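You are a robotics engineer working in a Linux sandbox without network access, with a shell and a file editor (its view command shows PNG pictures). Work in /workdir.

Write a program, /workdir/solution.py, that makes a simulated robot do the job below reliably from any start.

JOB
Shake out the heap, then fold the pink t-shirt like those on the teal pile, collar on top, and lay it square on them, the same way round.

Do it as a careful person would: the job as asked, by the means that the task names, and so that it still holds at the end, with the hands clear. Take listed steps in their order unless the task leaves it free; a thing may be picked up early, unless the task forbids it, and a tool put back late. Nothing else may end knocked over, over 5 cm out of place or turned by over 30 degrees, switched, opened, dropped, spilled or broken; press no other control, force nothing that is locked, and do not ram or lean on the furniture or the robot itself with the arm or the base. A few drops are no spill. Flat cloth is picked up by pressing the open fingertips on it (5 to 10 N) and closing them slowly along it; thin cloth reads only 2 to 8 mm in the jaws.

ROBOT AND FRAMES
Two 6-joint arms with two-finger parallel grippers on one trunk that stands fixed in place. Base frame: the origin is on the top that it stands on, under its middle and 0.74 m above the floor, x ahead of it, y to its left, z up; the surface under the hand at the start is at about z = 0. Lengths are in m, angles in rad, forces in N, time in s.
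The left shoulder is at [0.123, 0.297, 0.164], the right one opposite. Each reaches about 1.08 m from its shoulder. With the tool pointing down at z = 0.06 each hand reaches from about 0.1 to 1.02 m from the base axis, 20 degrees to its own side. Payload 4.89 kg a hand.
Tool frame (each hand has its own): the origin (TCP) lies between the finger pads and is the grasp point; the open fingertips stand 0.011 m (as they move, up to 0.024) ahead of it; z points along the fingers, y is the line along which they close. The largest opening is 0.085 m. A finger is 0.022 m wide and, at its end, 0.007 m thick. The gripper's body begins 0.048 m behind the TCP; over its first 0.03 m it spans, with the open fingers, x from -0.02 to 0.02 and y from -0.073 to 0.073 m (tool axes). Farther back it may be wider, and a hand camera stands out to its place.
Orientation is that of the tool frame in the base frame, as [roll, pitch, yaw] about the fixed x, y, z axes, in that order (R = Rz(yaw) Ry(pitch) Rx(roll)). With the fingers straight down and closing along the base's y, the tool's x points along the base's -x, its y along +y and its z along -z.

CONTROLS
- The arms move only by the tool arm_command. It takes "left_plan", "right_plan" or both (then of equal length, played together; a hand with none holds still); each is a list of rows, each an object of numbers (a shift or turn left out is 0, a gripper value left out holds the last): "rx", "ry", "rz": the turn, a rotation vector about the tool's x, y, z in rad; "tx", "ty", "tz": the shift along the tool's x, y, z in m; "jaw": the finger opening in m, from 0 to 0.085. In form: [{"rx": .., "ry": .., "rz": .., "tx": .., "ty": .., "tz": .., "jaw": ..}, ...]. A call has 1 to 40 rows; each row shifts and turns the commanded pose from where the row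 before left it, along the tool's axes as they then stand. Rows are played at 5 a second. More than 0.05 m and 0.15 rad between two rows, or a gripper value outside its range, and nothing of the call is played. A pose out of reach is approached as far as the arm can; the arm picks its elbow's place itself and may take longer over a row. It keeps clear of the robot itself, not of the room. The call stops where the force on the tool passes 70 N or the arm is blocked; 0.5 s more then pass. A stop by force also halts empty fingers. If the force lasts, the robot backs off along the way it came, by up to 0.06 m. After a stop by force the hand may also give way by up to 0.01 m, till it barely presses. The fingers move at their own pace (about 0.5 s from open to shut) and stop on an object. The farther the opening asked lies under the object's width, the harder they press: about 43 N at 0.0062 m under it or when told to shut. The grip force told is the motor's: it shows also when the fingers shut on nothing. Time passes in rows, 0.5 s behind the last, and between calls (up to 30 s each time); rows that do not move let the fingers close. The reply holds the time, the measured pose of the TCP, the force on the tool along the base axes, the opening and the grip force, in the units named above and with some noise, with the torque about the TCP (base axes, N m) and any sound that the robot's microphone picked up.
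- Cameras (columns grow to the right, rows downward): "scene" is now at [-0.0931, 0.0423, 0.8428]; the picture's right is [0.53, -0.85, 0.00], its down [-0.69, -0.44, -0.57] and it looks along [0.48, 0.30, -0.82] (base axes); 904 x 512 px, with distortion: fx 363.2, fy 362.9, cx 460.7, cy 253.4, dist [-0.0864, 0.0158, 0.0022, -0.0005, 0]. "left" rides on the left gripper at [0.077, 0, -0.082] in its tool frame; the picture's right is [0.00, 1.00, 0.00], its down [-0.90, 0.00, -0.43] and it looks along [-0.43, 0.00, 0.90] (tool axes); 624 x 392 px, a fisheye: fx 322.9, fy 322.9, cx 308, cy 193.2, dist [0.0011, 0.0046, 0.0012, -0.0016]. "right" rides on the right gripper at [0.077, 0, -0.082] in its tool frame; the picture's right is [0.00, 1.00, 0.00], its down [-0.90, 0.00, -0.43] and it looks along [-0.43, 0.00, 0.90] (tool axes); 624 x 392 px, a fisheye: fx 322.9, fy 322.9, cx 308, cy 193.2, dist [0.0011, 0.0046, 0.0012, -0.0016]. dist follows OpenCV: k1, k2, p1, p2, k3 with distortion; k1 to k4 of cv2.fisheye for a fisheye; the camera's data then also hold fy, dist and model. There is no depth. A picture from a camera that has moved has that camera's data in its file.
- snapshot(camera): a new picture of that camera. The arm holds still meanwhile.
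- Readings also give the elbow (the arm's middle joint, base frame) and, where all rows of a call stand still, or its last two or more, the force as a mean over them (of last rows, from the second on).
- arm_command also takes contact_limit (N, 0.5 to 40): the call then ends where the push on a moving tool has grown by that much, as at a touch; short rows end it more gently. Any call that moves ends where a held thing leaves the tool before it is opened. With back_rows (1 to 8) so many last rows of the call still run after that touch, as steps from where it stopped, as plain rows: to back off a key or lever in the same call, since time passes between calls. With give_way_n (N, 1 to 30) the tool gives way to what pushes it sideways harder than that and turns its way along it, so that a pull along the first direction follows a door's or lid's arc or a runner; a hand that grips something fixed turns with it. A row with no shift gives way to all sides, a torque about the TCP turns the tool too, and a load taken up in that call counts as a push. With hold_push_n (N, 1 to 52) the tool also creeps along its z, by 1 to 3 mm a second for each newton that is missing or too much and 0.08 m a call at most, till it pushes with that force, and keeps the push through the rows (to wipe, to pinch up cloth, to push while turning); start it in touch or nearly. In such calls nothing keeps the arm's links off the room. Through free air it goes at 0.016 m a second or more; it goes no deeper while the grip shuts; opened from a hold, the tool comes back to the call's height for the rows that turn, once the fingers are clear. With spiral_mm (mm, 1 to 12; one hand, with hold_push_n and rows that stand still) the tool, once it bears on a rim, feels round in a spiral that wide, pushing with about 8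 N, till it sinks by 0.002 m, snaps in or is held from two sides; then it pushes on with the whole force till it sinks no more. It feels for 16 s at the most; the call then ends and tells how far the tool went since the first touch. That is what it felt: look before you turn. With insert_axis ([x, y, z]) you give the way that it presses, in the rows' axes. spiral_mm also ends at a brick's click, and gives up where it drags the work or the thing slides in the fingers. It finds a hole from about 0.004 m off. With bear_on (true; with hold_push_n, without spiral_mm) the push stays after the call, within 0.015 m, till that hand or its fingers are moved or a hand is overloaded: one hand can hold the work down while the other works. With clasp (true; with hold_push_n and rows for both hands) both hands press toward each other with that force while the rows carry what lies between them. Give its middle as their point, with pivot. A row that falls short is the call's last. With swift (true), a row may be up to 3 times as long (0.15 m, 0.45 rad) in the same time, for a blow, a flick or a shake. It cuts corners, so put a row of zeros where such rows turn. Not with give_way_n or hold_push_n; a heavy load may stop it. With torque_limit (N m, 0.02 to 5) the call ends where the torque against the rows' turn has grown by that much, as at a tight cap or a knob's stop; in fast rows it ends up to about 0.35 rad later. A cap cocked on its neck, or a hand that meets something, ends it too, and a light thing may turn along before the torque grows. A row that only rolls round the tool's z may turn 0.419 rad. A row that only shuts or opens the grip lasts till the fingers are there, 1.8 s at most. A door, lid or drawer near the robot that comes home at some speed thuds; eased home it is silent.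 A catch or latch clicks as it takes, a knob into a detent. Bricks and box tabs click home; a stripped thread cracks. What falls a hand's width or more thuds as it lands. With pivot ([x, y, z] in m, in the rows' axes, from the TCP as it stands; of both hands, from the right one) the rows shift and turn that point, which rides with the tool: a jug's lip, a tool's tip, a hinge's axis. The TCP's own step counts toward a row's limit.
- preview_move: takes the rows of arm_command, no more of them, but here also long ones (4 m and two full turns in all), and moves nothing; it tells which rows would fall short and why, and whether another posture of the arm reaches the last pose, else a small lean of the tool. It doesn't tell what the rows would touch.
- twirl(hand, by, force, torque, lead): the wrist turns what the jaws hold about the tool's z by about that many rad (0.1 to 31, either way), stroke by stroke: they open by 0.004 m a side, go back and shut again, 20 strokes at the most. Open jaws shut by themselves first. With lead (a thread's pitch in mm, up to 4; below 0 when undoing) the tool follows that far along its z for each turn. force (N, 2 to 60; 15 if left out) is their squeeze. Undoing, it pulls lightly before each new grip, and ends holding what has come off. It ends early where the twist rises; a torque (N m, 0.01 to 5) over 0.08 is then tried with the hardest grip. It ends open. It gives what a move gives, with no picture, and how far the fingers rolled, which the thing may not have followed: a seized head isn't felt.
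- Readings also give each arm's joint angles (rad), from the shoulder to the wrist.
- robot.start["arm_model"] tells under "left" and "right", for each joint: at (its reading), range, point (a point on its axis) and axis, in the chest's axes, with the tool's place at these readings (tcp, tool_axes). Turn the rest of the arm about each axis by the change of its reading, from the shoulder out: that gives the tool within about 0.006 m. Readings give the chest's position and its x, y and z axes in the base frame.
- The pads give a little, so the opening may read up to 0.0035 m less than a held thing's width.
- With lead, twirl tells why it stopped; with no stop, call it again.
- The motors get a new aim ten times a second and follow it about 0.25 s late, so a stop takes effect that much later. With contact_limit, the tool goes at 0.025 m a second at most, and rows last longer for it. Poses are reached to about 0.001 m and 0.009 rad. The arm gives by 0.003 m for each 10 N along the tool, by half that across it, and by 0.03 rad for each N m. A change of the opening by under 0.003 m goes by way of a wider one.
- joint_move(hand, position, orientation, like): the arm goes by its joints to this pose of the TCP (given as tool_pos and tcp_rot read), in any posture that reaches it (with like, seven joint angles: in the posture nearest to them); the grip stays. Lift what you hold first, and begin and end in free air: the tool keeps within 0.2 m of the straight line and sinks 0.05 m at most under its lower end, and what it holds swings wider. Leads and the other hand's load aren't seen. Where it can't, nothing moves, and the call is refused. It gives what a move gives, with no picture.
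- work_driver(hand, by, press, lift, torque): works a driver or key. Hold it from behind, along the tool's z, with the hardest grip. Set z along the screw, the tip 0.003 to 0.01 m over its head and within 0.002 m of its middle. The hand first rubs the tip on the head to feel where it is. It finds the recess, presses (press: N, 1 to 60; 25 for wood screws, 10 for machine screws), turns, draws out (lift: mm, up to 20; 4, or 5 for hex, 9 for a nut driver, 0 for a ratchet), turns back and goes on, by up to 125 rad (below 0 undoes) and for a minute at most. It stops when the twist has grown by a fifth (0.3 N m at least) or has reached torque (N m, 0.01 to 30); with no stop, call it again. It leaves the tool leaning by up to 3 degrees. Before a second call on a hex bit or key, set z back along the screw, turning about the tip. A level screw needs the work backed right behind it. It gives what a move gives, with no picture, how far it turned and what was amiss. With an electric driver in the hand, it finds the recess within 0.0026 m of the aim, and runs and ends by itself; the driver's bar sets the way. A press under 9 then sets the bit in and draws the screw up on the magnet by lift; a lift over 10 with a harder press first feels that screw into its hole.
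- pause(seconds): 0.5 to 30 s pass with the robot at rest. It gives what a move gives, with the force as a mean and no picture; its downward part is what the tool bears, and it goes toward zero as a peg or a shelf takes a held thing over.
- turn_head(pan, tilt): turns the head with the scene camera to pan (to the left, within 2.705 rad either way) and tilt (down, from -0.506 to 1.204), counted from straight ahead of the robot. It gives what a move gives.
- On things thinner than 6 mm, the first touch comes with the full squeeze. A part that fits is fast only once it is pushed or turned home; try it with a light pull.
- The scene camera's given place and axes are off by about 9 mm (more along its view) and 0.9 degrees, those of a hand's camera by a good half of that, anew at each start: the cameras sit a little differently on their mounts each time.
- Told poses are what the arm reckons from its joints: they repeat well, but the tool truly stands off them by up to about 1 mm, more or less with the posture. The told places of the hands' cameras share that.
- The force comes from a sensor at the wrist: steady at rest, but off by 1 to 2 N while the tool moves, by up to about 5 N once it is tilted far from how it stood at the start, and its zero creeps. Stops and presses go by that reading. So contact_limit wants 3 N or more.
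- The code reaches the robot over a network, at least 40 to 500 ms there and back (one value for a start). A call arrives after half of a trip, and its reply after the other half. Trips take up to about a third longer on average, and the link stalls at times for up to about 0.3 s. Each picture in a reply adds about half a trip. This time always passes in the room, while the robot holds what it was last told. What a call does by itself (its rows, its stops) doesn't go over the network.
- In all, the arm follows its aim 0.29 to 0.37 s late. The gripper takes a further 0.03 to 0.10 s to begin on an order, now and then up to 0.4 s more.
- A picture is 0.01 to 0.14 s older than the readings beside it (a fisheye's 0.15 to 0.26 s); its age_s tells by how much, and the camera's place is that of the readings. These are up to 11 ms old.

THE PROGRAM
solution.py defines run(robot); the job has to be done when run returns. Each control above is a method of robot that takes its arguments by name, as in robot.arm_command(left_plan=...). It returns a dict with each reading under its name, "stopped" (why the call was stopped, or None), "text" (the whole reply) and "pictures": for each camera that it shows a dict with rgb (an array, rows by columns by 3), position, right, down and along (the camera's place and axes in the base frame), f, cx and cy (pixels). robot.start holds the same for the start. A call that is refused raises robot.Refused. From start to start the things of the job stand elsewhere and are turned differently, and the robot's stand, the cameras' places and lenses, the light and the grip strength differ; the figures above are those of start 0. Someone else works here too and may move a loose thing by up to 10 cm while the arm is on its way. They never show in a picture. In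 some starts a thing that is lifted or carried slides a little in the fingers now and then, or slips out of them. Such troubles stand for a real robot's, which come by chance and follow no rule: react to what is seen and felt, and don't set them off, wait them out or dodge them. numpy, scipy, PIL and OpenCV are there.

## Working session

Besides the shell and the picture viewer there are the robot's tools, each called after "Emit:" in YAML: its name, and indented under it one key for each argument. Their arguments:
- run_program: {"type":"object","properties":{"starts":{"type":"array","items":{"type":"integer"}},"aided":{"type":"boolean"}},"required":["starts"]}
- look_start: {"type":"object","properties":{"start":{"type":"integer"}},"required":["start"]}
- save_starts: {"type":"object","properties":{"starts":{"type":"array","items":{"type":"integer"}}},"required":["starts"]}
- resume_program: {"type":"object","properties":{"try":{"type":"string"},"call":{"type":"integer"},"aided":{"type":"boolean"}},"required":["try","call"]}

Start 0 reads:
clock: 0.0
left_tool_pos: [0.4474, 0.4681, 0.2625]
left_tcp_rot: [-3.141, 0.0, 3.141]
left_force: [0.0, 0.0, 0.0]
left_torque: [0.0, 0.0, 0.0]
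left_finger_gap: 0.0853
left_grasp_force: 0.1
left_joint angles: [-0.475, -0.286, 0.0, 2.028, 1.742, 1.571, -0.473]
left_elbow: [-0.0432, 0.359, 0.5721]
right_tool_pos: [0.4659, 0.0899, 0.3281]
right_tcp_rot: [3.141, 0.0, -3.142]
right_force: [0.0, 0.0, 0.0]
right_torque: [0.0, 0.0, 0.0]
right_finger_gap: 0.0853
right_grasp_force: 0.1
right_joint angles: [0.691, 0.349, 0.0, 1.203, 1.553, 1.571, 0.691]
right_elbow: [0.1679, -0.3221, 0.5628]
chest position: [0.0002, -0.0001, 0.1638]
chest axes: [[1.0, 0.0, 0.0], [0.0, 1.0, 0.0], [0.0, 0.0, 1.0]]
head pan, tilt: [0.564, 0.963]
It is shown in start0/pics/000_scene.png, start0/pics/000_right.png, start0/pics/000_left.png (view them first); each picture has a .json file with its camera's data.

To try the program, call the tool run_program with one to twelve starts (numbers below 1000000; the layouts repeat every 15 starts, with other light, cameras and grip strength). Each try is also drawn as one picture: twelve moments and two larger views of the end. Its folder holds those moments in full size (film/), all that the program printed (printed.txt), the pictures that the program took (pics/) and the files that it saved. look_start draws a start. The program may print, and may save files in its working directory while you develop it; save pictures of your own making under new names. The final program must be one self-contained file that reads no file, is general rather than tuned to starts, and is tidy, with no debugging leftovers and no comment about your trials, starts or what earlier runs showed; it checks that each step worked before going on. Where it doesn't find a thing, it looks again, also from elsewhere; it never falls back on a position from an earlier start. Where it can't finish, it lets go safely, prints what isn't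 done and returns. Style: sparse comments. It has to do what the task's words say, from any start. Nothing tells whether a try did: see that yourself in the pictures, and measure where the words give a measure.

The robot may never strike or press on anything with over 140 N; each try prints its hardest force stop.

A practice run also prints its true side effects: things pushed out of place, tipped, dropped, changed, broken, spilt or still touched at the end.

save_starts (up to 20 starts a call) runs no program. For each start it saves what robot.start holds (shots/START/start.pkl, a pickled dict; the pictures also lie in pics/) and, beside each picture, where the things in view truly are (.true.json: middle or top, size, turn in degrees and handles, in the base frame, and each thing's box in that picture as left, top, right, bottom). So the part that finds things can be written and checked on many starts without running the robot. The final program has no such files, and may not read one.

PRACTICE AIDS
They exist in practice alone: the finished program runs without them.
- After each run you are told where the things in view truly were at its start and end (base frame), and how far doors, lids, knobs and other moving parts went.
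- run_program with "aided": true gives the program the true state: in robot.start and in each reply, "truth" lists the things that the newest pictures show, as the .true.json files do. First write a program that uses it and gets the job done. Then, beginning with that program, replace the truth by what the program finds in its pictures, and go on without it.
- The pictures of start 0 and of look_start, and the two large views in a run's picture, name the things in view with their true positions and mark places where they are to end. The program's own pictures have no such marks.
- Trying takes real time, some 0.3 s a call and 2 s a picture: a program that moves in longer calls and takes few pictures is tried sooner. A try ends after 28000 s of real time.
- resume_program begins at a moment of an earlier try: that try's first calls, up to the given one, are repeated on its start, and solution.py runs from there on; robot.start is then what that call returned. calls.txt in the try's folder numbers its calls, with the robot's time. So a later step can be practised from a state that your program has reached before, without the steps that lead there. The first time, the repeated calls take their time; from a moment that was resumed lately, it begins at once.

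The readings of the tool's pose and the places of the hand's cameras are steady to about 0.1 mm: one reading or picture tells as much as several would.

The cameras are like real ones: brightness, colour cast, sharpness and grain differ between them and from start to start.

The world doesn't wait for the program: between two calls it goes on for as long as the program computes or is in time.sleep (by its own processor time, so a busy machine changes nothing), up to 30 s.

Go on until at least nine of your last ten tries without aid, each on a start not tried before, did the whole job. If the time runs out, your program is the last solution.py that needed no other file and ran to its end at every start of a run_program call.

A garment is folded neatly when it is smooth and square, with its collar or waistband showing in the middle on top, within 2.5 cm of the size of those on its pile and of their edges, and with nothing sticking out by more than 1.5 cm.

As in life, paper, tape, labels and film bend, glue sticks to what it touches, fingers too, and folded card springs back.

```bash
cd /workdir; ls -laR . | head -50; cat start0/pics/*.json; nproc; free -g; python3 -c "import cv2, scipy, numpy; print(cv2.__version__, scipy.__version__, numpy.__version__)"; pip list 2>/dev/null
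```

```text
.:
total 16
drwxr-xr-x  4 agent agent 4096 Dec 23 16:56 .
drwxr-xr-x 22 root  root  4096 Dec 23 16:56 ..
drwxr-xr-x  2 agent agent 4096 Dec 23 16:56 pics
drwxr-xr-x  3 agent agent 4096 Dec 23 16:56 start0

./pics:
total 8
drwxr-xr-x 2 agent agent 4096 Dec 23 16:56 .
drwxr-xr-x 4 agent agent 4096 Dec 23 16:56 ..

./start0:
total 12
drwxr-xr-x 3 agent agent 4096 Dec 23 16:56 .
drwxr-xr-x 4 agent agent 4096 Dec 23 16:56 ..
drwxr-xr-x 2 agent agent 4096 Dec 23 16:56 pics

./start0/pics:
total 1184
drwxr-xr-x 2 agent agent   4096 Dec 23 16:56 .
drwxr-xr-x 3 agent agent   4096 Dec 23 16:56 ..
-rw-r--r-- 1 agent agent    273 Jan  1  1970 000_left.json
-rw-r--r-- 1 agent agent 302477 Jan  1  1970 000_left.png
-rw-r--r-- 1 agent agent    273 Jan  1  1970 000_right.json
-rw-r--r-- 1 agent agent 325900 Jan  1  1970 000_right.png
-rw-r--r-- 1 agent agent    277 Jan  1  1970 000_scene.json
-rw-r--r-- 1 agent agent 559204 Jan  1  1970 000_scene.png
{"position": [0.3694, 0.4685, 0.3446], "right": [-0.0013, 1.0, -0.0021], "down": [0.9028, 0.0021, 0.4301], "along": [0.4301, -0.0013, -0.9028], "f": 322.9, "cx": 308.0, "cy": 193.2, "fy": 322.9, "dist": [0.0011, 0.0046, 0.0012, -0.0016], "model": "fisheye", "age_s": 0.226}{"position": [0.3885, 0.0893, 0.4084], "right": [-0.0012, 1.0, -0.0011], "down": [0.9027, 0.0015, 0.4303], "along": [0.4303, -0.0006, -0.9027], "f": 322.9, "cx": 308.0, "cy": 193.2, "fy": 322.9, "dist": [0.0011, 0.0046, 0.0012, -0.0016], "model": "fisheye", "age_s": 0.216}{"position": [-0.0931, 0.0423, 0.8428], "right": [0.5344, -0.8452, 0.0], "down": [-0.6945, -0.439, -0.5701], "along": [0.4818, 0.3046, -0.8216], "f": 363.2, "cx": 460.7, "cy": 253.4, "fy": 362.9, "dist": [-0.0864, 0.0158, 0.0022, -0.0005, 0], "model": "radial", "age_s": 0.033}2
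               total        used        free      shared  buff/cache   available
Mem:               3           0           3           0           0           3
Swap:              0           0           0
4.12.0 1.16.1 2.3.5
```

View /workdir/start0/pics/000_scene.png

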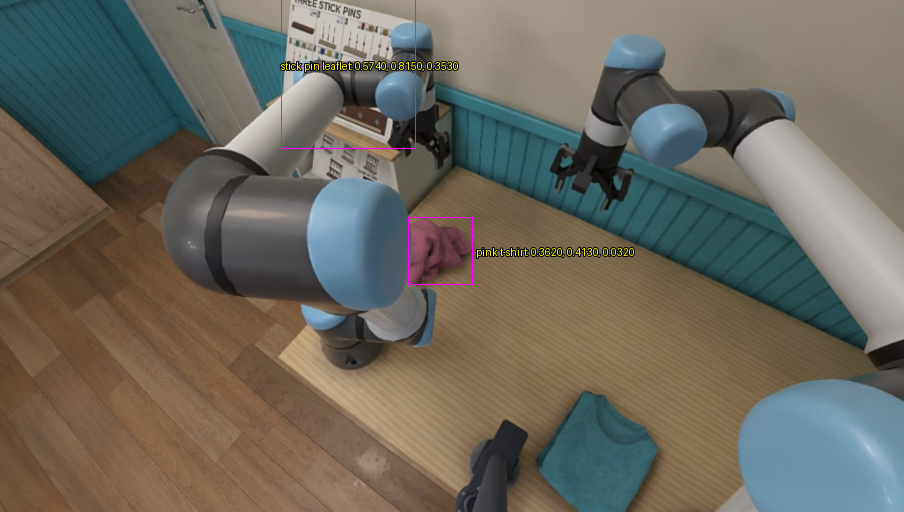

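View /workdir/start0/pics/000_left.png

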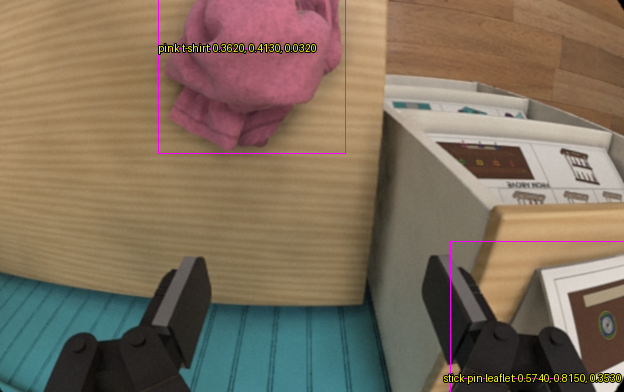

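View /workdir/start0/pics/000_right.png

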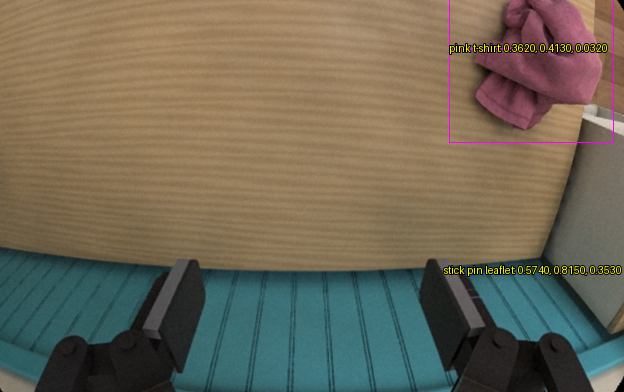

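Emit:
save_starts:
  starts: [0,1,2,3,4,5,6,7,8,9,10,11,12,13,14]

```text
shots/0: start.pkl, pics/000_scene.true.json, pics/000_right.true.json, pics/000_left.true.json
shots/1: start.pkl, pics/000_scene.true.json, pics/000_right.true.json, pics/000_left.true.json
shots/2: start.pkl, pics/000_scene.true.json, pics/000_right.true.json, pics/000_left.true.json
shots/3: start.pkl, pics/000_scene.true.json, pics/000_right.true.json, pics/000_left.true.json
shots/4: start.pkl, pics/000_scene.true.json, pics/000_right.true.json, pics/000_left.true.json
shots/5: start.pkl, pics/000_scene.true.json, pics/000_right.true.json, pics/000_left.true.json
shots/6: start.pkl, pics/000_scene.true.json, pics/000_right.true.json, pics/000_left.true.json
shots/7: start.pkl, pics/000_scene.true.json, pics/000_right.true.json, pics/000_left.true.json
shots/8: start.pkl, pics/000_scene.true.json, pics/000_right.true.json, pics/000_left.true.json
shots/9: start.pkl, pics/000_scene.true.json, pics/000_right.true.json, pics/000_left.true.json
shots/10: start.pkl, pics/000_scene.true.json, pics/000_right.true.json, pics/000_left.true.json
shots/11: start.pkl, pics/000_scene.true.json, pics/000_right.true.json, pics/000_left.true.json
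shots/12: start.pkl, pics/000_scene.true.json, pics/000_right.true.json, pics/000_left.true.json
shots/13: start.pkl, pics/000_scene.true.json, pics/000_right.true.json, pics/000_left.true.json
shots/14: start.pkl, pics/000_scene.true.json, pics/000_right.true.json, pics/000_left.true.json
```

Emit:
look_start:
  start: 1

```text
clock: 0.0
left_tool_pos: [0.5254, 0.5583, 0.3677]
left_tcp_rot: [3.141, 0.0, -3.142]
left_force: [0.0, 0.0, 0.0]
left_torque: [0.0, 0.0, 0.0]
left_finger_gap: 0.0851
left_grasp_force: 0.0
left_joint angles: [-0.569, -0.058, 0.0, 1.574, 1.517, 1.571, -0.569]
left_elbow: [0.0429, 0.4011, 0.5879]
right_tool_pos: [0.4721, 0.05, 0.271]
right_tcp_rot: [-3.141, 0.0, -3.142]
right_force: [0.0, 0.0, 0.0]
right_torque: [0.0, 0.0, 0.0]
right_finger_gap: 0.0851
right_grasp_force: 0.0
right_joint angles: [0.635, 0.293, 0.0, 1.426, 1.719, 1.571, 0.635]
right_elbow: [0.1551, -0.3421, 0.5711]
chest position: [0.0, 0.0001, 0.1641]
chest axes: [[1.0, 0.0, 0.0], [0.0, 1.0, 0.0], [0.0, 0.0, 1.0]]
head pan, tilt: [0.461, 1.031]
pictures: runs/002_start1/pics/000_scene.png, runs/002_start1/pics/000_right.png, runs/002_start1/pics/000_left.png
```

```bash
cd /workdir; ls shots/0/pics; for i in 0 1 2; do cat shots/$i/pics/000_scene.true.json; echo; done; python3 -c "
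import pickle
s=pickle.load(open('shots/0/start.pkl','rb'))
for k,v in s.items():
    if k=='pictures':
        for c,p in v.items(): print(c,{a:(b if a!='rgb' else b.shape) for a,b in p.items()})
    else: print(k,v)
"
python3 -c "
import cv2,numpy as np
ims=[cv2.imread(f'shots/{i}/pics/000_scene.png') for i in range(15)]
for i,m in enumerate(ims): cv2.putText(m,str(i),(10,40),0,1.3,(0,255,255),3)
ims=[cv2.resize(m,None,fx=.7,fy=.7,interpolation=cv2.INTER_AREA) for m in ims]
cv2.imwrite('/tmp/a.png',np.vstack([np.hstack(ims[r*3:r*3+3]) for r in range(5)]))
"; which gcc g++ cc clang; python3 -c "import numba"; python3 -c "import torch"; python3 -c "import mujoco"; python3 -c "import matplotlib"; python3 -c "import sklearn"; python3 --version
```

```text
000_left.json
000_left.png
000_left.true.json
000_right.json
000_right.png
000_right.true.json
000_scene.json
000_scene.png
000_scene.true.json
{"time_s": 0.0, "things": [{"name": "pink t-shirt", "centre": [0.362, 0.413, 0.032], "corners": [[0.26, 0.394, 0.011], [0.435, 0.311, 0.012], [0.474, 0.416, 0.006], [0.271, 0.493, 0.004]], "top_z": 0.108, "own_corners": [[0.281, 0.382, 0.002], [0.353, 0.416, 0.002], [0.429, 0.326, 0.001], [0.291, 0.474, 0.001]], "lies_open": 0.2, "neck": [0.455, 0.404, 0.002], "box": [408, 217, 472, 284]}, {"name": "stick pin leaflet", "centre": [0.574, 0.815, 0.353], "size": [0.42, 0.193, 0.265], "yaw": -90.0, "tilt": 0, "foot_top_z": [0.22, 0.485], "box": [281, -13, 415, 148]}]}
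{"time_s": 0.0, "things": [{"name": "pink t-shirt", "centre": [0.323, 0.31, 0.032], "corners": [[0.224, 0.34, 0.011], [0.34, 0.186, 0.012], [0.424, 0.26, 0.006], [0.281, 0.423, 0.004]], "top_z": 0.108, "own_corners": [[0.238, 0.319, 0.002], [0.317, 0.316, 0.001], [0.342, 0.201, 0.001], [0.29, 0.397, 0.001]], "lies_open": 0.21, "neck": [0.402, 0.258, 0.002], "box": [404, 215, 498, 291]}, {"name": "stick pin leaflet", "centre": [0.574, 0.815, 0.353], "size": [0.42, 0.193, 0.265], "yaw": -90.0, "tilt": 0, "foot_top_z": [0.22, 0.485], "box": [242, -28, 399, 84]}, {"name": "charm display leaflet", "centre": [0.574, 0.815, 0.053], "size": [0.42, 0.193, 0.265], "yaw": -90.0, "tilt": 0, "foot_top_z": [-0.08, 0.185]}]}
{"time_s": 0.0, "things": [{"name": "pink t-shirt", "centre": [0.298, 0.306, 0.032], "corners": [[0.195, 0.312, 0.011], [0.344, 0.19, 0.012], [0.408, 0.282, 0.006], [0.229, 0.406, 0.004]], "top_z": 0.108, "own_corners": [[0.212, 0.295, 0.002], [0.29, 0.311, 0.001], [0.342, 0.205, 0.001], [0.244, 0.383, 0.001]], "lies_open": 0.2, "neck": [0.387, 0.275, 0.002], "box": [471, 282, 572, 361]}, {"name": "stick pin leaflet", "centre": [0.524, 0.765, 0.353], "size": [0.42, 0.193, 0.265], "yaw": -90.0, "tilt": 0, "foot_top_z": [0.22, 0.485], "box": [374, -21, 533, 167]}]}
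stopped None
text clock: 0.0
left_tool_pos: [0.4474, 0.4681, 0.2625]
left_tcp_rot: [-3.141, 0.0, 3.141]
left_force: [0.0, 0.0, 0.0]
left_torque: [0.0, 0.0, 0.0]
left_finger_gap: 0.0853
left_grasp_force: 0.1
left_joint angles: [-0.475, -0.286, 0.0, 2.028, 1.742, 1.571, -0.473]
left_elbow: [-0.0432, 0.359, 0.5721]
right_tool_pos: [0.4659, 0.0899, 0.3281]
right_tcp_rot: [3.141, 0.0, -3.142]
right_force: [0.0, 0.0, 0.0]
right_torque: [0.0, 0.0, 0.0]
right_finger_gap: 0.0853
right_grasp_force: 0.1
right_joint angles: [0.691, 0.349, 0.0, 1.203, 1.553, 1.571, 0.691]
right_elbow: [0.1679, -0.3221, 0.5628]
chest position: [0.0002, -0.0001, 0.1638]
chest axes: [[1.0, 0.0, 0.0], [0.0, 1.0, 0.0], [0.0, 0.0, 1.0]]
head pan, tilt: [0.564, 0.963]
clock 0.0
left_tool_pos [0.4474, 0.4681, 0.2625]
left_tcp_rot [-3.141, 0.0, 3.141]
left_force [0.0, 0.0, 0.0]
left_torque [0.0, 0.0, 0.0]
left_finger_gap 0.0853
left_grasp_force 0.1
left_joint angles [-0.475, -0.286, 0.0, 2.028, 1.742, 1.571, -0.473]
left_elbow [-0.0432, 0.359, 0.5721]
right_tool_pos [0.4659, 0.0899, 0.3281]
right_tcp_rot [3.141, 0.0, -3.142]
right_force [0.0, 0.0, 0.0]
right_torque [0.0, 0.0, 0.0]
right_finger_gap 0.0853
right_grasp_force 0.1
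right_joint angles [0.691, 0.349, 0.0, 1.203, 1.553, 1.571, 0.691]
right_elbow [0.1679, -0.3221, 0.5628]
chest position [0.0002, -0.0001, 0.1638]
chest axes [[1.0, 0.0, 0.0], [0.0, 1.0, 0.0], [0.0, 0.0, 1.0]]
head pan, tilt [0.564, 0.963]
scene {'position': array([-0.0931,  0.0423,  0.8428]), 'right': array([ 0.5344, -0.8452,  0.    ]), 'down': array([-0.6945, -0.439 , -0.5701]), 'along': array([ 0.4818,  0.3046, -0.8216]), 'f': 363.2, 'cx': 460.7, 'cy': 253.4, 'fy': 362.9, 'dist': array([-0.0864,  0.0158,  0.0022, -0.0005,  0.    ]), 'model': 'radial', 'age_s': 0.033, 'rgb': (512, 904, 3)}
right {'position': array([0.3885, 0.0893, 0.4084]), 'right': array([-0.0012,  1.    , -0.0011]), 'down': array([0.9027, 0.0015, 0.4303]), 'along': array([ 4.303e-01, -6.000e-04, -9.027e-01]), 'f': 322.9, 'cx': 308.0, 'cy': 193.2, 'fy': 322.9, 'dist': array([ 0.0011,  0.0046,  0.0012, -0.0016]), 'model': 'fisheye', 'age_s': 0.216, 'rgb': (392, 624, 3)}
left {'position': array([0.3694, 0.4685, 0.3446]), 'right': array([-0.0013,  1.    , -0.0021]), 'down': array([0.9028, 0.0021, 0.4301]), 'along': array([ 0.4301, -0.0013, -0.9028]), 'f': 322.9, 'cx': 308.0, 'cy': 193.2, 'fy': 322.9, 'dist': array([ 0.0011,  0.0046,  0.0012, -0.0016]), 'model': 'fisheye', 'age_s': 0.226, 'rgb': (392, 624, 3)}
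arm_model {'left': {'at': [-0.47403, -0.28536, 0.0, 2.02772, 1.74271, 1.57045, -0.47333], 'range': [[-2.96706, 2.96706], [-1.65806, 1.95477], [0.0, 0.0], [0.03491, 2.86234], [-1.15192, 4.76475], [-2.96706, 2.96706], [-3.05433, 3.05433]], 'point': [[0.06, 0.42, 0.0], [0.123, 0.2972, 0.0], [0.123, 0.2972, 0.0], [-0.0433, 0.3591, 0.4078], [0.3004, 0.5355, 0.3409], [0.3584, 0.4225, 0.3409], [0.4474, 0.4681, 0.2409]], 'axis': [[0.0, 0.0, -1.0], [-0.4565, 0.8897, 0.0], [0.0, 0.0, 0.0], [-0.4565, 0.8897, 0.0], [0.4565, -0.8897, 0.0], [0.8897, 0.4565, 0.0002], [-0.0004, 0.0002, 1.0]], 'slides': [False, False, False, False, False, False, False], 'tcp': [0.4474, 0.4681, 0.0989], 'tool_axes': [[-1.0, -0.0007, -0.0004], [-0.0007, 1.0, -0.0002], [0.0004, -0.0002, -1.0]]}, 'right': {'at': [0.69167, 0.34994, 0.0, 1.20288, 1.55352, 1.57097, 0.6908], 'range': [[-2.96706, 2.96706], [-1.65806, 1.95477], [0.0, 0.0], [0.03491, 2.86234], [-1.15192, 4.76475], [-2.96706, 2.96706], [-3.05433, 3.05433]], 'point': [[0.06, -0.42, 0.0], [-0.028, -0.3137, 0.0], [-0.028, -0.3137, 0.0], [0.1678, -0.3217, 0.3993], [0.4696, -0.0717, 0.4063], [0.3886, 0.0261, 0.4063], [0.4657, 0.0899, 0.3064]], 'axis': [[0.0, 0.0, 1.0], [-0.6378, 0.7702, 0.0], [0.0, 0.0, 0.0], [-0.6378, 0.7702, 0.0], [0.6378, -0.7702, 0.0], [-0.7702, -0.6378, -0.0007], [0.0006, 0.0004, -1.0]], 'slides': [False, False, False, False, False, False, False], 'tcp': [0.4658, 0.09, 0.1644], 'tool_axes': [[-1.0, -0.0008, -0.0006], [-0.0008, 1.0, 0.0004], [0.0006, 0.0004, -1.0]]}}
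Python 3.13.15which: no gcc in (/usr/local/sbin:/usr/local/bin:/usr/sbin:/usr/bin:/sbin:/bin)
which: no g++ in (/usr/local/sbin:/usr/local/bin:/usr/sbin:/usr/bin:/sbin:/bin)
which: no cc in (/usr/local/sbin:/usr/local/bin:/usr/sbin:/usr/bin:/sbin:/bin)
which: no clang in (/usr/local/sbin:/usr/local/bin:/usr/sbin:/usr/bin:/sbin:/bin)
Traceback (most recent call last):
  File "<string>", line 1, in <module>
    import numba
ModuleNotFoundError: No module named 'numba'
Traceback (most recent call last):
  File "<string>", line 1, in <module>
    import torch
ModuleNotFoundError: No module named 'torch'
Traceback (most recent call last):
  File "<string>", line 1, in <module>
    import matplotlib
ModuleNotFoundError: No module named 'matplotlib'
Traceback (most recent call last):
  File "<string>", line 1, in <module>
    import sklearn
ModuleNotFoundError: No module named 'sklearn'
```

View /tmp/a.png

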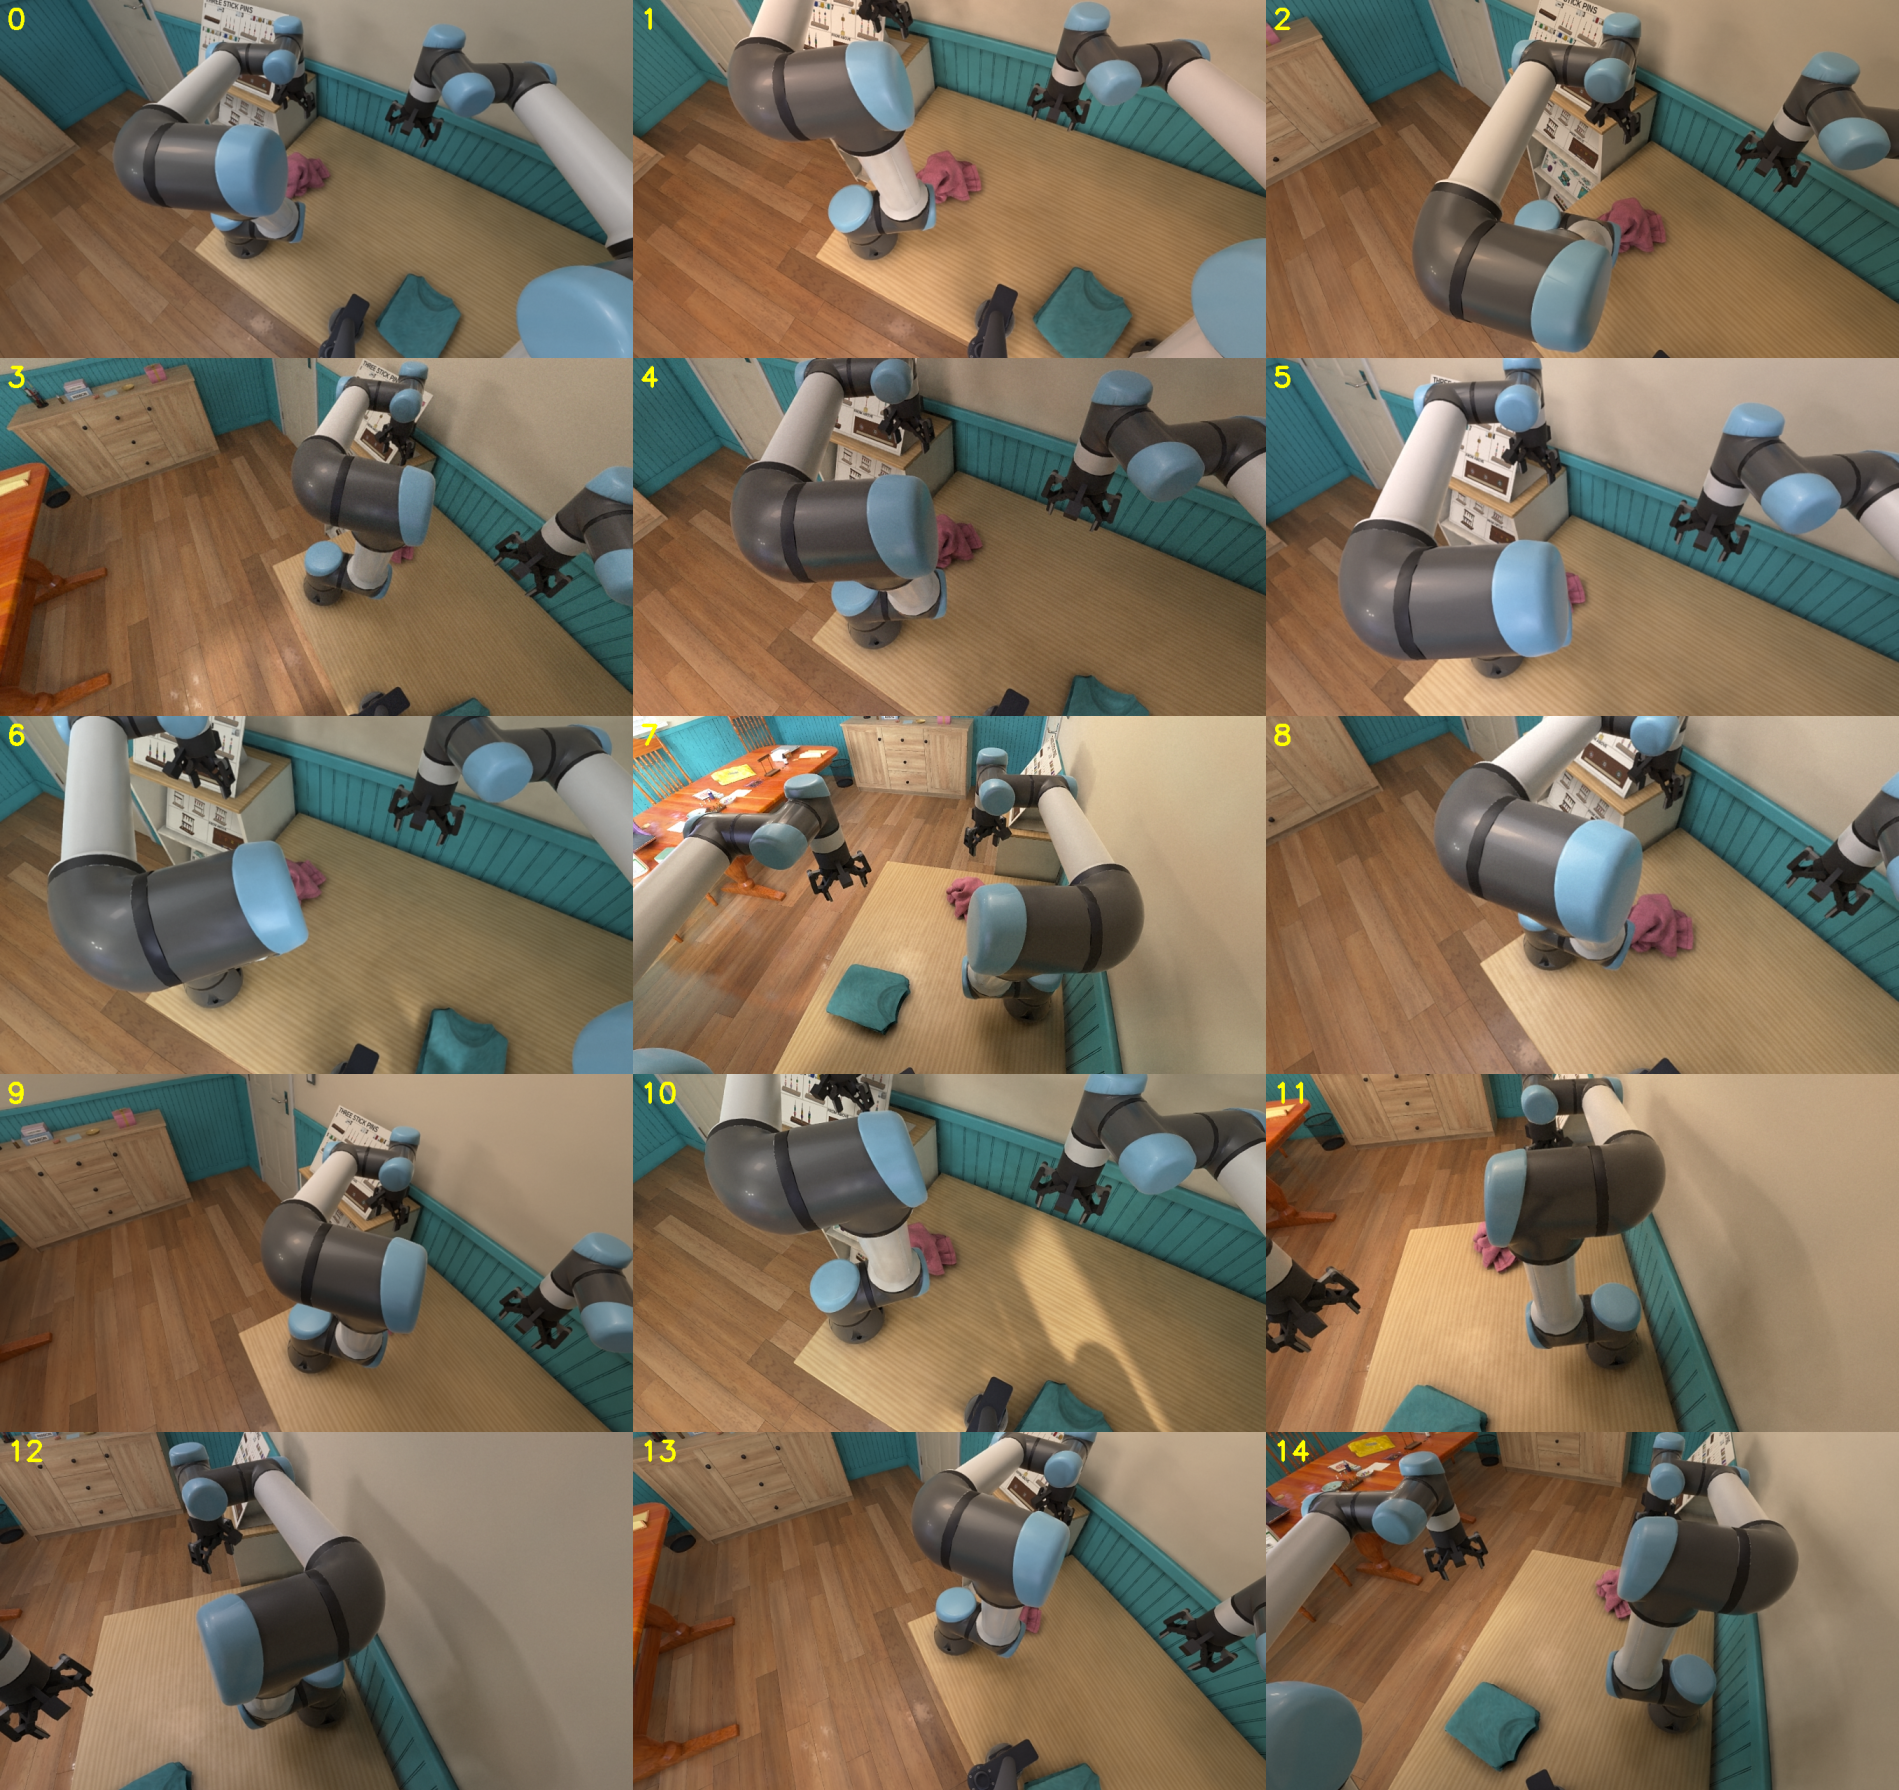

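View /workdir/runs/002_start1/pics/000_scene.png

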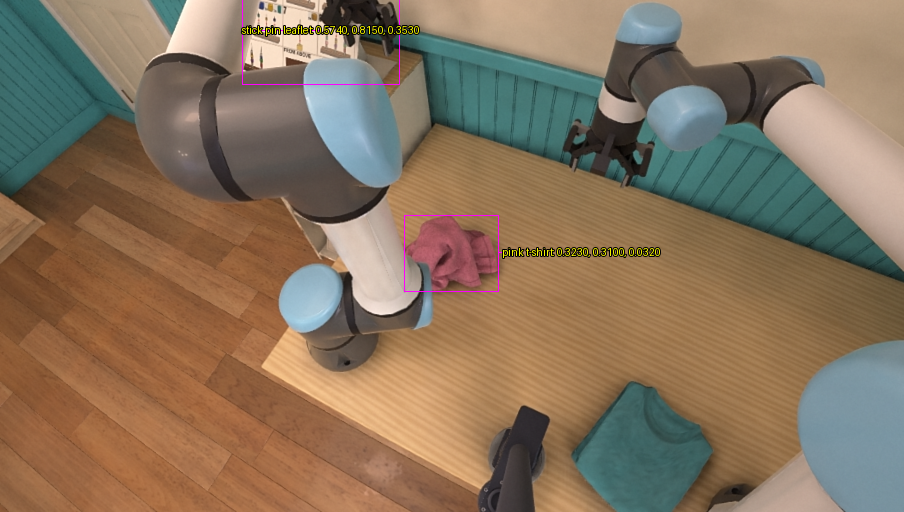

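```bash
cd /workdir; python3 -c "
import json,pickle,numpy as np
for i in range(15):
    s=pickle.load(open(f'shots/{i}/start.pkl','rb'))
    print('---',i,s['left_tool_pos'],s['right_tool_pos'],s['head pan, tilt'],s['pictures']['scene']['position'],s['pictures']['scene']['f'],s['pictures']['scene']['rgb'].shape,s['pictures']['left']['f'],s['arm_model']['left']['point'][0],s['arm_model']['right']['point'][0])
    seen=set()
    for c in ['scene','left','right']:
        for t in json.load(open(f'shots/{i}/pics/000_{c}.true.json'))['things']:
            if t['name'] in seen: continue
            seen.add(t['name'])
            t.pop('box',0)
            if 'shirt' in t['name'] or 'pile' in t['name']:
                print(t)
            else: print('    ',t['name'],t['centre'])
"
python3 -c "
import cv2,numpy as np
ims=[]
for i in range(15):
    s='right' if i in (7,11,12,14) else 'left'
    ims.append(cv2.imread(f'shots/{i}/pics/000_{s}.png'))
for i,m in enumerate(ims): cv2.putText(m,str(i),(10,40),0,1.3,(0,255,255),3)
cv2.imwrite('/tmp/a.png',np.vstack([np.hstack(ims[r*3:r*3+3]) for r in range(5)]))
"
```

```text
--- 0 [0.4474, 0.4681, 0.2625] [0.4659, 0.0899, 0.3281] [0.564, 0.963] [-0.0931  0.0423  0.8428] 363.2 (512, 904, 3) 322.9 [0.06, 0.42, 0.0] [0.06, -0.42, 0.0]
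{'name': 'pink t-shirt', 'centre': [0.362, 0.413, 0.032], 'corners': [[0.26, 0.394, 0.011], [0.435, 0.311, 0.012], [0.474, 0.416, 0.006], [0.271, 0.493, 0.004]], 'top_z': 0.108, 'own_corners': [[0.281, 0.382, 0.002], [0.353, 0.416, 0.002], [0.429, 0.326, 0.001], [0.291, 0.474, 0.001]], 'lies_open': 0.2, 'neck': [0.455, 0.404, 0.002]}
     stick pin leaflet [0.574, 0.815, 0.353]
--- 1 [0.5254, 0.5583, 0.3677] [0.4721, 0.05, 0.271] [0.461, 1.031] [-0.0935  0.0329  0.8376] 420.5 (512, 904, 3) 322.9 [0.06, 0.42, 0.0] [0.06, -0.42, 0.0]
{'name': 'pink t-shirt', 'centre': [0.323, 0.31, 0.032], 'corners': [[0.224, 0.34, 0.011], [0.34, 0.186, 0.012], [0.424, 0.26, 0.006], [0.281, 0.423, 0.004]], 'top_z': 0.108, 'own_corners': [[0.238, 0.319, 0.002], [0.317, 0.316, 0.001], [0.342, 0.201, 0.001], [0.29, 0.397, 0.001]], 'lies_open': 0.21, 'neck': [0.402, 0.258, 0.002]}
     stick pin leaflet [0.574, 0.815, 0.353]
     charm display leaflet [0.574, 0.815, 0.053]
--- 2 [0.3512, 0.4377, 0.3041] [0.4668, 0.0861, 0.3235] [0.792, 0.908] [-0.1017  0.059   0.8475] 427.3 (512, 904, 3) 322.9 [0.06, 0.42, 0.0] [0.06, -0.42, 0.0]
{'name': 'pink t-shirt', 'centre': [0.298, 0.306, 0.032], 'corners': [[0.195, 0.312, 0.011], [0.344, 0.19, 0.012], [0.408, 0.282, 0.006], [0.229, 0.406, 0.004]], 'top_z': 0.108, 'own_corners': [[0.212, 0.295, 0.002], [0.29, 0.311, 0.001], [0.342, 0.205, 0.001], [0.244, 0.383, 0.001]], 'lies_open': 0.2, 'neck': [0.387, 0.275, 0.002]}
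     stick pin leaflet [0.524, 0.765, 0.353]
--- 3 [0.4481, 0.6023, 0.3263] [0.3809, 0.0767, 0.3583] [1.065, 0.934] [-0.1206  0.071   0.8452] 356.3 (512, 904, 3) 322.9 [0.06, 0.42, 0.0] [0.06, -0.42, 0.0]
{'name': 'pink t-shirt', 'centre': [0.377, 0.464, 0.032], 'corners': [[0.274, 0.472, 0.011], [0.42, 0.346, 0.012], [0.486, 0.436, 0.006], [0.311, 0.565, 0.004]], 'top_z': 0.108, 'own_corners': [[0.291, 0.455, 0.002], [0.37, 0.468, 0.002], [0.418, 0.361, 0.001], [0.326, 0.541, 0.001]], 'lies_open': 0.2, 'neck': [0.465, 0.429, 0.002]}
     stick pin leaflet [0.573, 0.865, 0.353]
     charm display leaflet [0.573, 0.865, 0.053]
--- 4 [0.4447, 0.5206, 0.3232] [0.3844, 0.0569, 0.3482] [0.543, 0.951] [-0.0915  0.0414  0.8438] 449.8 (512, 904, 3) 322.9 [0.06, 0.42, 0.0] [0.06, -0.42, 0.0]
{'name': 'pink t-shirt', 'centre': [0.382, 0.395, 0.032], 'corners': [[0.279, 0.391, 0.011], [0.438, 0.282, 0.012], [0.493, 0.38, 0.006], [0.305, 0.488, 0.004]], 'top_z': 0.108, 'own_corners': [[0.298, 0.376, 0.002], [0.374, 0.398, 0.002], [0.435, 0.298, 0.001], [0.322, 0.466, 0.001]], 'lies_open': 0.21, 'neck': [0.473, 0.371, 0.002]}
     stick pin leaflet [0.574, 0.815, 0.353]
--- 5 [0.4071, 0.5039, 0.3525] [0.3843, 0.0558, 0.3587] [0.559, 0.845] [-0.0862  0.0462  0.8528] 427.4 (512, 904, 3) 322.9 [0.06, 0.42, 0.0] [0.06, -0.42, 0.0]
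{'name': 'pink t-shirt', 'centre': [0.279, 0.415, 0.032], 'corners': [[0.176, 0.428, 0.011], [0.317, 0.296, 0.012], [0.386, 0.383, 0.006], [0.217, 0.519, 0.004]], 'top_z': 0.108, 'own_corners': [[0.193, 0.41, 0.002], [0.271, 0.42, 0.001], [0.316, 0.311, 0.001], [0.23, 0.495, 0.001]], 'lies_open': 0.21, 'neck': [0.365, 0.378, 0.002]}
     stick pin leaflet [0.474, 0.815, 0.353]
--- 6 [0.3696, 0.5621, 0.349] [0.4676, 0.0823, 0.3383] [0.471, 0.96] [-0.0892  0.0361  0.8431] 469.0 (512, 904, 3) 322.9 [0.06, 0.42, 0.0] [0.06, -0.42, 0.0]
{'name': 'pink t-shirt', 'centre': [0.398, 0.4, 0.032], 'corners': [[0.299, 0.367, 0.011], [0.484, 0.309, 0.012], [0.508, 0.418, 0.006], [0.297, 0.467, 0.004]], 'top_z': 0.108, 'own_corners': [[0.322, 0.358, 0.002], [0.389, 0.401, 0.002], [0.476, 0.323, 0.001], [0.319, 0.451, 0.001]], 'lies_open': 0.2, 'neck': [0.491, 0.404, 0.002]}
     stick pin leaflet [0.574, 0.815, 0.353]
--- 7 [0.4695, -0.0799, 0.351] [0.4358, -0.5112, 0.3234] [-0.586, 0.845] [-0.0877 -0.0481  0.8528] 389.9 (512, 904, 3) 322.9 [0.06, 0.42, 0.0] [0.06, -0.42, 0.0]
{'name': 'pink t-shirt', 'centre': [0.505, -0.511, 0.032], 'corners': [[0.596, -0.462, 0.011], [0.405, -0.435, 0.012], [0.398, -0.546, 0.006], [0.615, -0.56, 0.004]], 'top_z': 0.108, 'own_corners': [[0.572, -0.456, 0.002], [0.514, -0.51, 0.002], [0.415, -0.447, 0.001], [0.59, -0.548, 0.001]], 'lies_open': 0.21, 'neck': [0.413, -0.529, 0.002]}
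{'name': 'folded teal t-shirt', 'centre': [0.337, -0.007, 0.031], 'size': [0.189, 0.229, 0.021], 'yaw': 131.0, 'tilt': 0, 'foot_top_z': [0.021, 0.042]}
--- 8 [0.4454, 0.4698, 0.2849] [0.4724, 0.046, 0.2949] [0.876, 0.993] [-0.1107  0.0593  0.8406] 471.1 (512, 904, 3) 322.9 [0.06, 0.42, 0.0] [0.06, -0.42, 0.0]
{'name': 'pink t-shirt', 'centre': [0.309, 0.282, 0.032], 'corners': [[0.206, 0.297, 0.011], [0.345, 0.162, 0.012], [0.416, 0.249, 0.006], [0.249, 0.387, 0.004]], 'top_z': 0.108, 'own_corners': [[0.223, 0.278, 0.002], [0.302, 0.287, 0.001], [0.344, 0.178, 0.001], [0.262, 0.363, 0.001]], 'lies_open': 0.21, 'neck': [0.394, 0.243, 0.002]}
     stick pin leaflet [0.524, 0.765, 0.353]
     charm display leaflet [0.524, 0.765, 0.053]
--- 9 [0.4347, 0.5636, 0.288] [0.466, 0.0895, 0.2717] [1.021, 0.806] [-0.1133  0.0761  0.8562] 386.4 (512, 904, 3) 322.9 [0.06, 0.42, 0.0] [0.06, -0.42, 0.0]
{'name': 'pink t-shirt', 'centre': [0.351, 0.427, 0.032], 'corners': [[0.254, 0.463, 0.011], [0.36, 0.302, 0.012], [0.448, 0.37, 0.006], [0.316, 0.542, 0.004]], 'top_z': 0.108, 'own_corners': [[0.266, 0.442, 0.002], [0.345, 0.433, 0.002], [0.362, 0.317, 0.001], [0.323, 0.516, 0.001]], 'lies_open': 0.21, 'neck': [0.426, 0.37, 0.002]}
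     stick pin leaflet [0.524, 0.865, 0.353]
     charm display leaflet [0.524, 0.865, 0.053]
--- 10 [0.4398, 0.6273, 0.3534] [0.3865, 0.0393, 0.3415] [0.501, 1.011] [-0.0936  0.0364  0.8392] 451.0 (512, 904, 3) 322.9 [0.06, 0.42, 0.0] [0.06, -0.42, 0.0]
{'name': 'pink t-shirt', 'centre': [0.313, 0.381, 0.032], 'corners': [[0.211, 0.402, 0.011], [0.341, 0.259, 0.012], [0.417, 0.341, 0.006], [0.259, 0.49, 0.004]], 'top_z': 0.108, 'own_corners': [[0.226, 0.382, 0.002], [0.305, 0.387, 0.001], [0.341, 0.275, 0.001], [0.27, 0.464, 0.001]], 'lies_open': 0.2, 'neck': [0.396, 0.337, 0.002]}
     stick pin leaflet [0.524, 0.765, 0.353]
     charm display leaflet [0.524, 0.765, 0.053]
--- 11 [0.39, 0.0017, 0.3666] [0.4641, -0.6431, 0.3049] [-0.932, 0.86] [-0.1088 -0.0691  0.8515] 446.7 (512, 904, 3) 322.9 [0.06, 0.42, 0.0] [0.06, -0.42, 0.0]
{'name': 'pink t-shirt', 'centre': [0.587, -0.486, 0.032], 'corners': [[0.684, -0.449, 0.011], [0.498, -0.397, 0.012], [0.477, -0.507, 0.006], [0.69, -0.549, 0.004]], 'top_z': 0.108, 'own_corners': [[0.661, -0.441, 0.002], [0.596, -0.486, 0.002], [0.506, -0.41, 0.001], [0.667, -0.534, 0.001]], 'lies_open': 0.21, 'neck': [0.493, -0.492, 0.002]}
{'name': 'folded teal t-shirt', 'centre': [0.263, 0.037, 0.031], 'size': [0.189, 0.229, 0.021], 'yaw': 105.0, 'tilt': 0, 'foot_top_z': [0.021, 0.042]}
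     stick pin leaflet [0.666, -0.982, 0.353]
--- 12 [0.387, -0.0446, 0.3297] [0.425, -0.5191, 0.3215] [-1.094, 0.853] [-0.1204 -0.0768  0.852 ] 443.4 (512, 904, 3) 322.9 [0.06, 0.42, 0.0] [0.06, -0.42, 0.0]
{'name': 'pink t-shirt', 'centre': [0.459, -0.504, 0.032], 'corners': [[0.55, -0.455, 0.011], [0.359, -0.428, 0.012], [0.353, -0.54, 0.006], [0.569, -0.553, 0.004]], 'top_z': 0.108, 'own_corners': [[0.526, -0.45, 0.002], [0.468, -0.504, 0.002], [0.369, -0.441, 0.001], [0.544, -0.541, 0.001]], 'lies_open': 0.2, 'neck': [0.367, -0.523, 0.002]}
{'name': 'folded teal t-shirt', 'centre': [0.274, 0.032, 0.031], 'size': [0.189, 0.229, 0.021], 'yaw': 148.0, 'tilt': 0, 'foot_top_z': [0.021, 0.042]}
--- 13 [0.4578, 0.5301, 0.2845] [0.4744, 0.0155, 0.2776] [1.103, 1.014] [-0.126   0.0674  0.8389] 362.9 (512, 904, 3) 322.9 [0.06, 0.42, 0.0] [0.06, -0.42, 0.0]
{'name': 'pink t-shirt', 'centre': [0.291, 0.413, 0.032], 'corners': [[0.188, 0.429, 0.011], [0.326, 0.293, 0.012], [0.398, 0.379, 0.006], [0.232, 0.519, 0.004]], 'top_z': 0.108, 'own_corners': [[0.205, 0.41, 0.002], [0.284, 0.418, 0.002], [0.326, 0.309, 0.001], [0.244, 0.494, 0.001]], 'lies_open': 0.21, 'neck': [0.376, 0.374, 0.002]}
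     stick pin leaflet [0.574, 0.815, 0.353]
     charm display leaflet [0.574, 0.815, 0.053]
--- 14 [0.5616, -0.0301, 0.3207] [0.4914, -0.5994, 0.2848] [-0.497, 0.885] [-0.0858 -0.0403  0.8494] 419.6 (512, 904, 3) 322.9 [0.06, 0.42, 0.0] [0.06, -0.42, 0.0]
{'name': 'pink t-shirt', 'centre': [0.519, -0.528, 0.032], 'corners': [[0.608, -0.475, 0.011], [0.415, -0.456, 0.012], [0.414, -0.568, 0.006], [0.631, -0.573, 0.004]], 'top_z': 0.108, 'own_corners': [[0.583, -0.471, 0.002], [0.527, -0.527, 0.002], [0.426, -0.468, 0.001], [0.606, -0.562, 0.001]], 'lies_open': 0.21, 'neck': [0.427, -0.551, 0.002]}
     stick pin leaflet [0.666, -0.982, 0.353]
{'name': 'folded teal t-shirt', 'centre': [0.267, 0.057, 0.031], 'size': [0.189, 0.229, 0.021], 'yaw': 121.0, 'tilt': 0, 'foot_top_z': [0.021, 0.042]}
```

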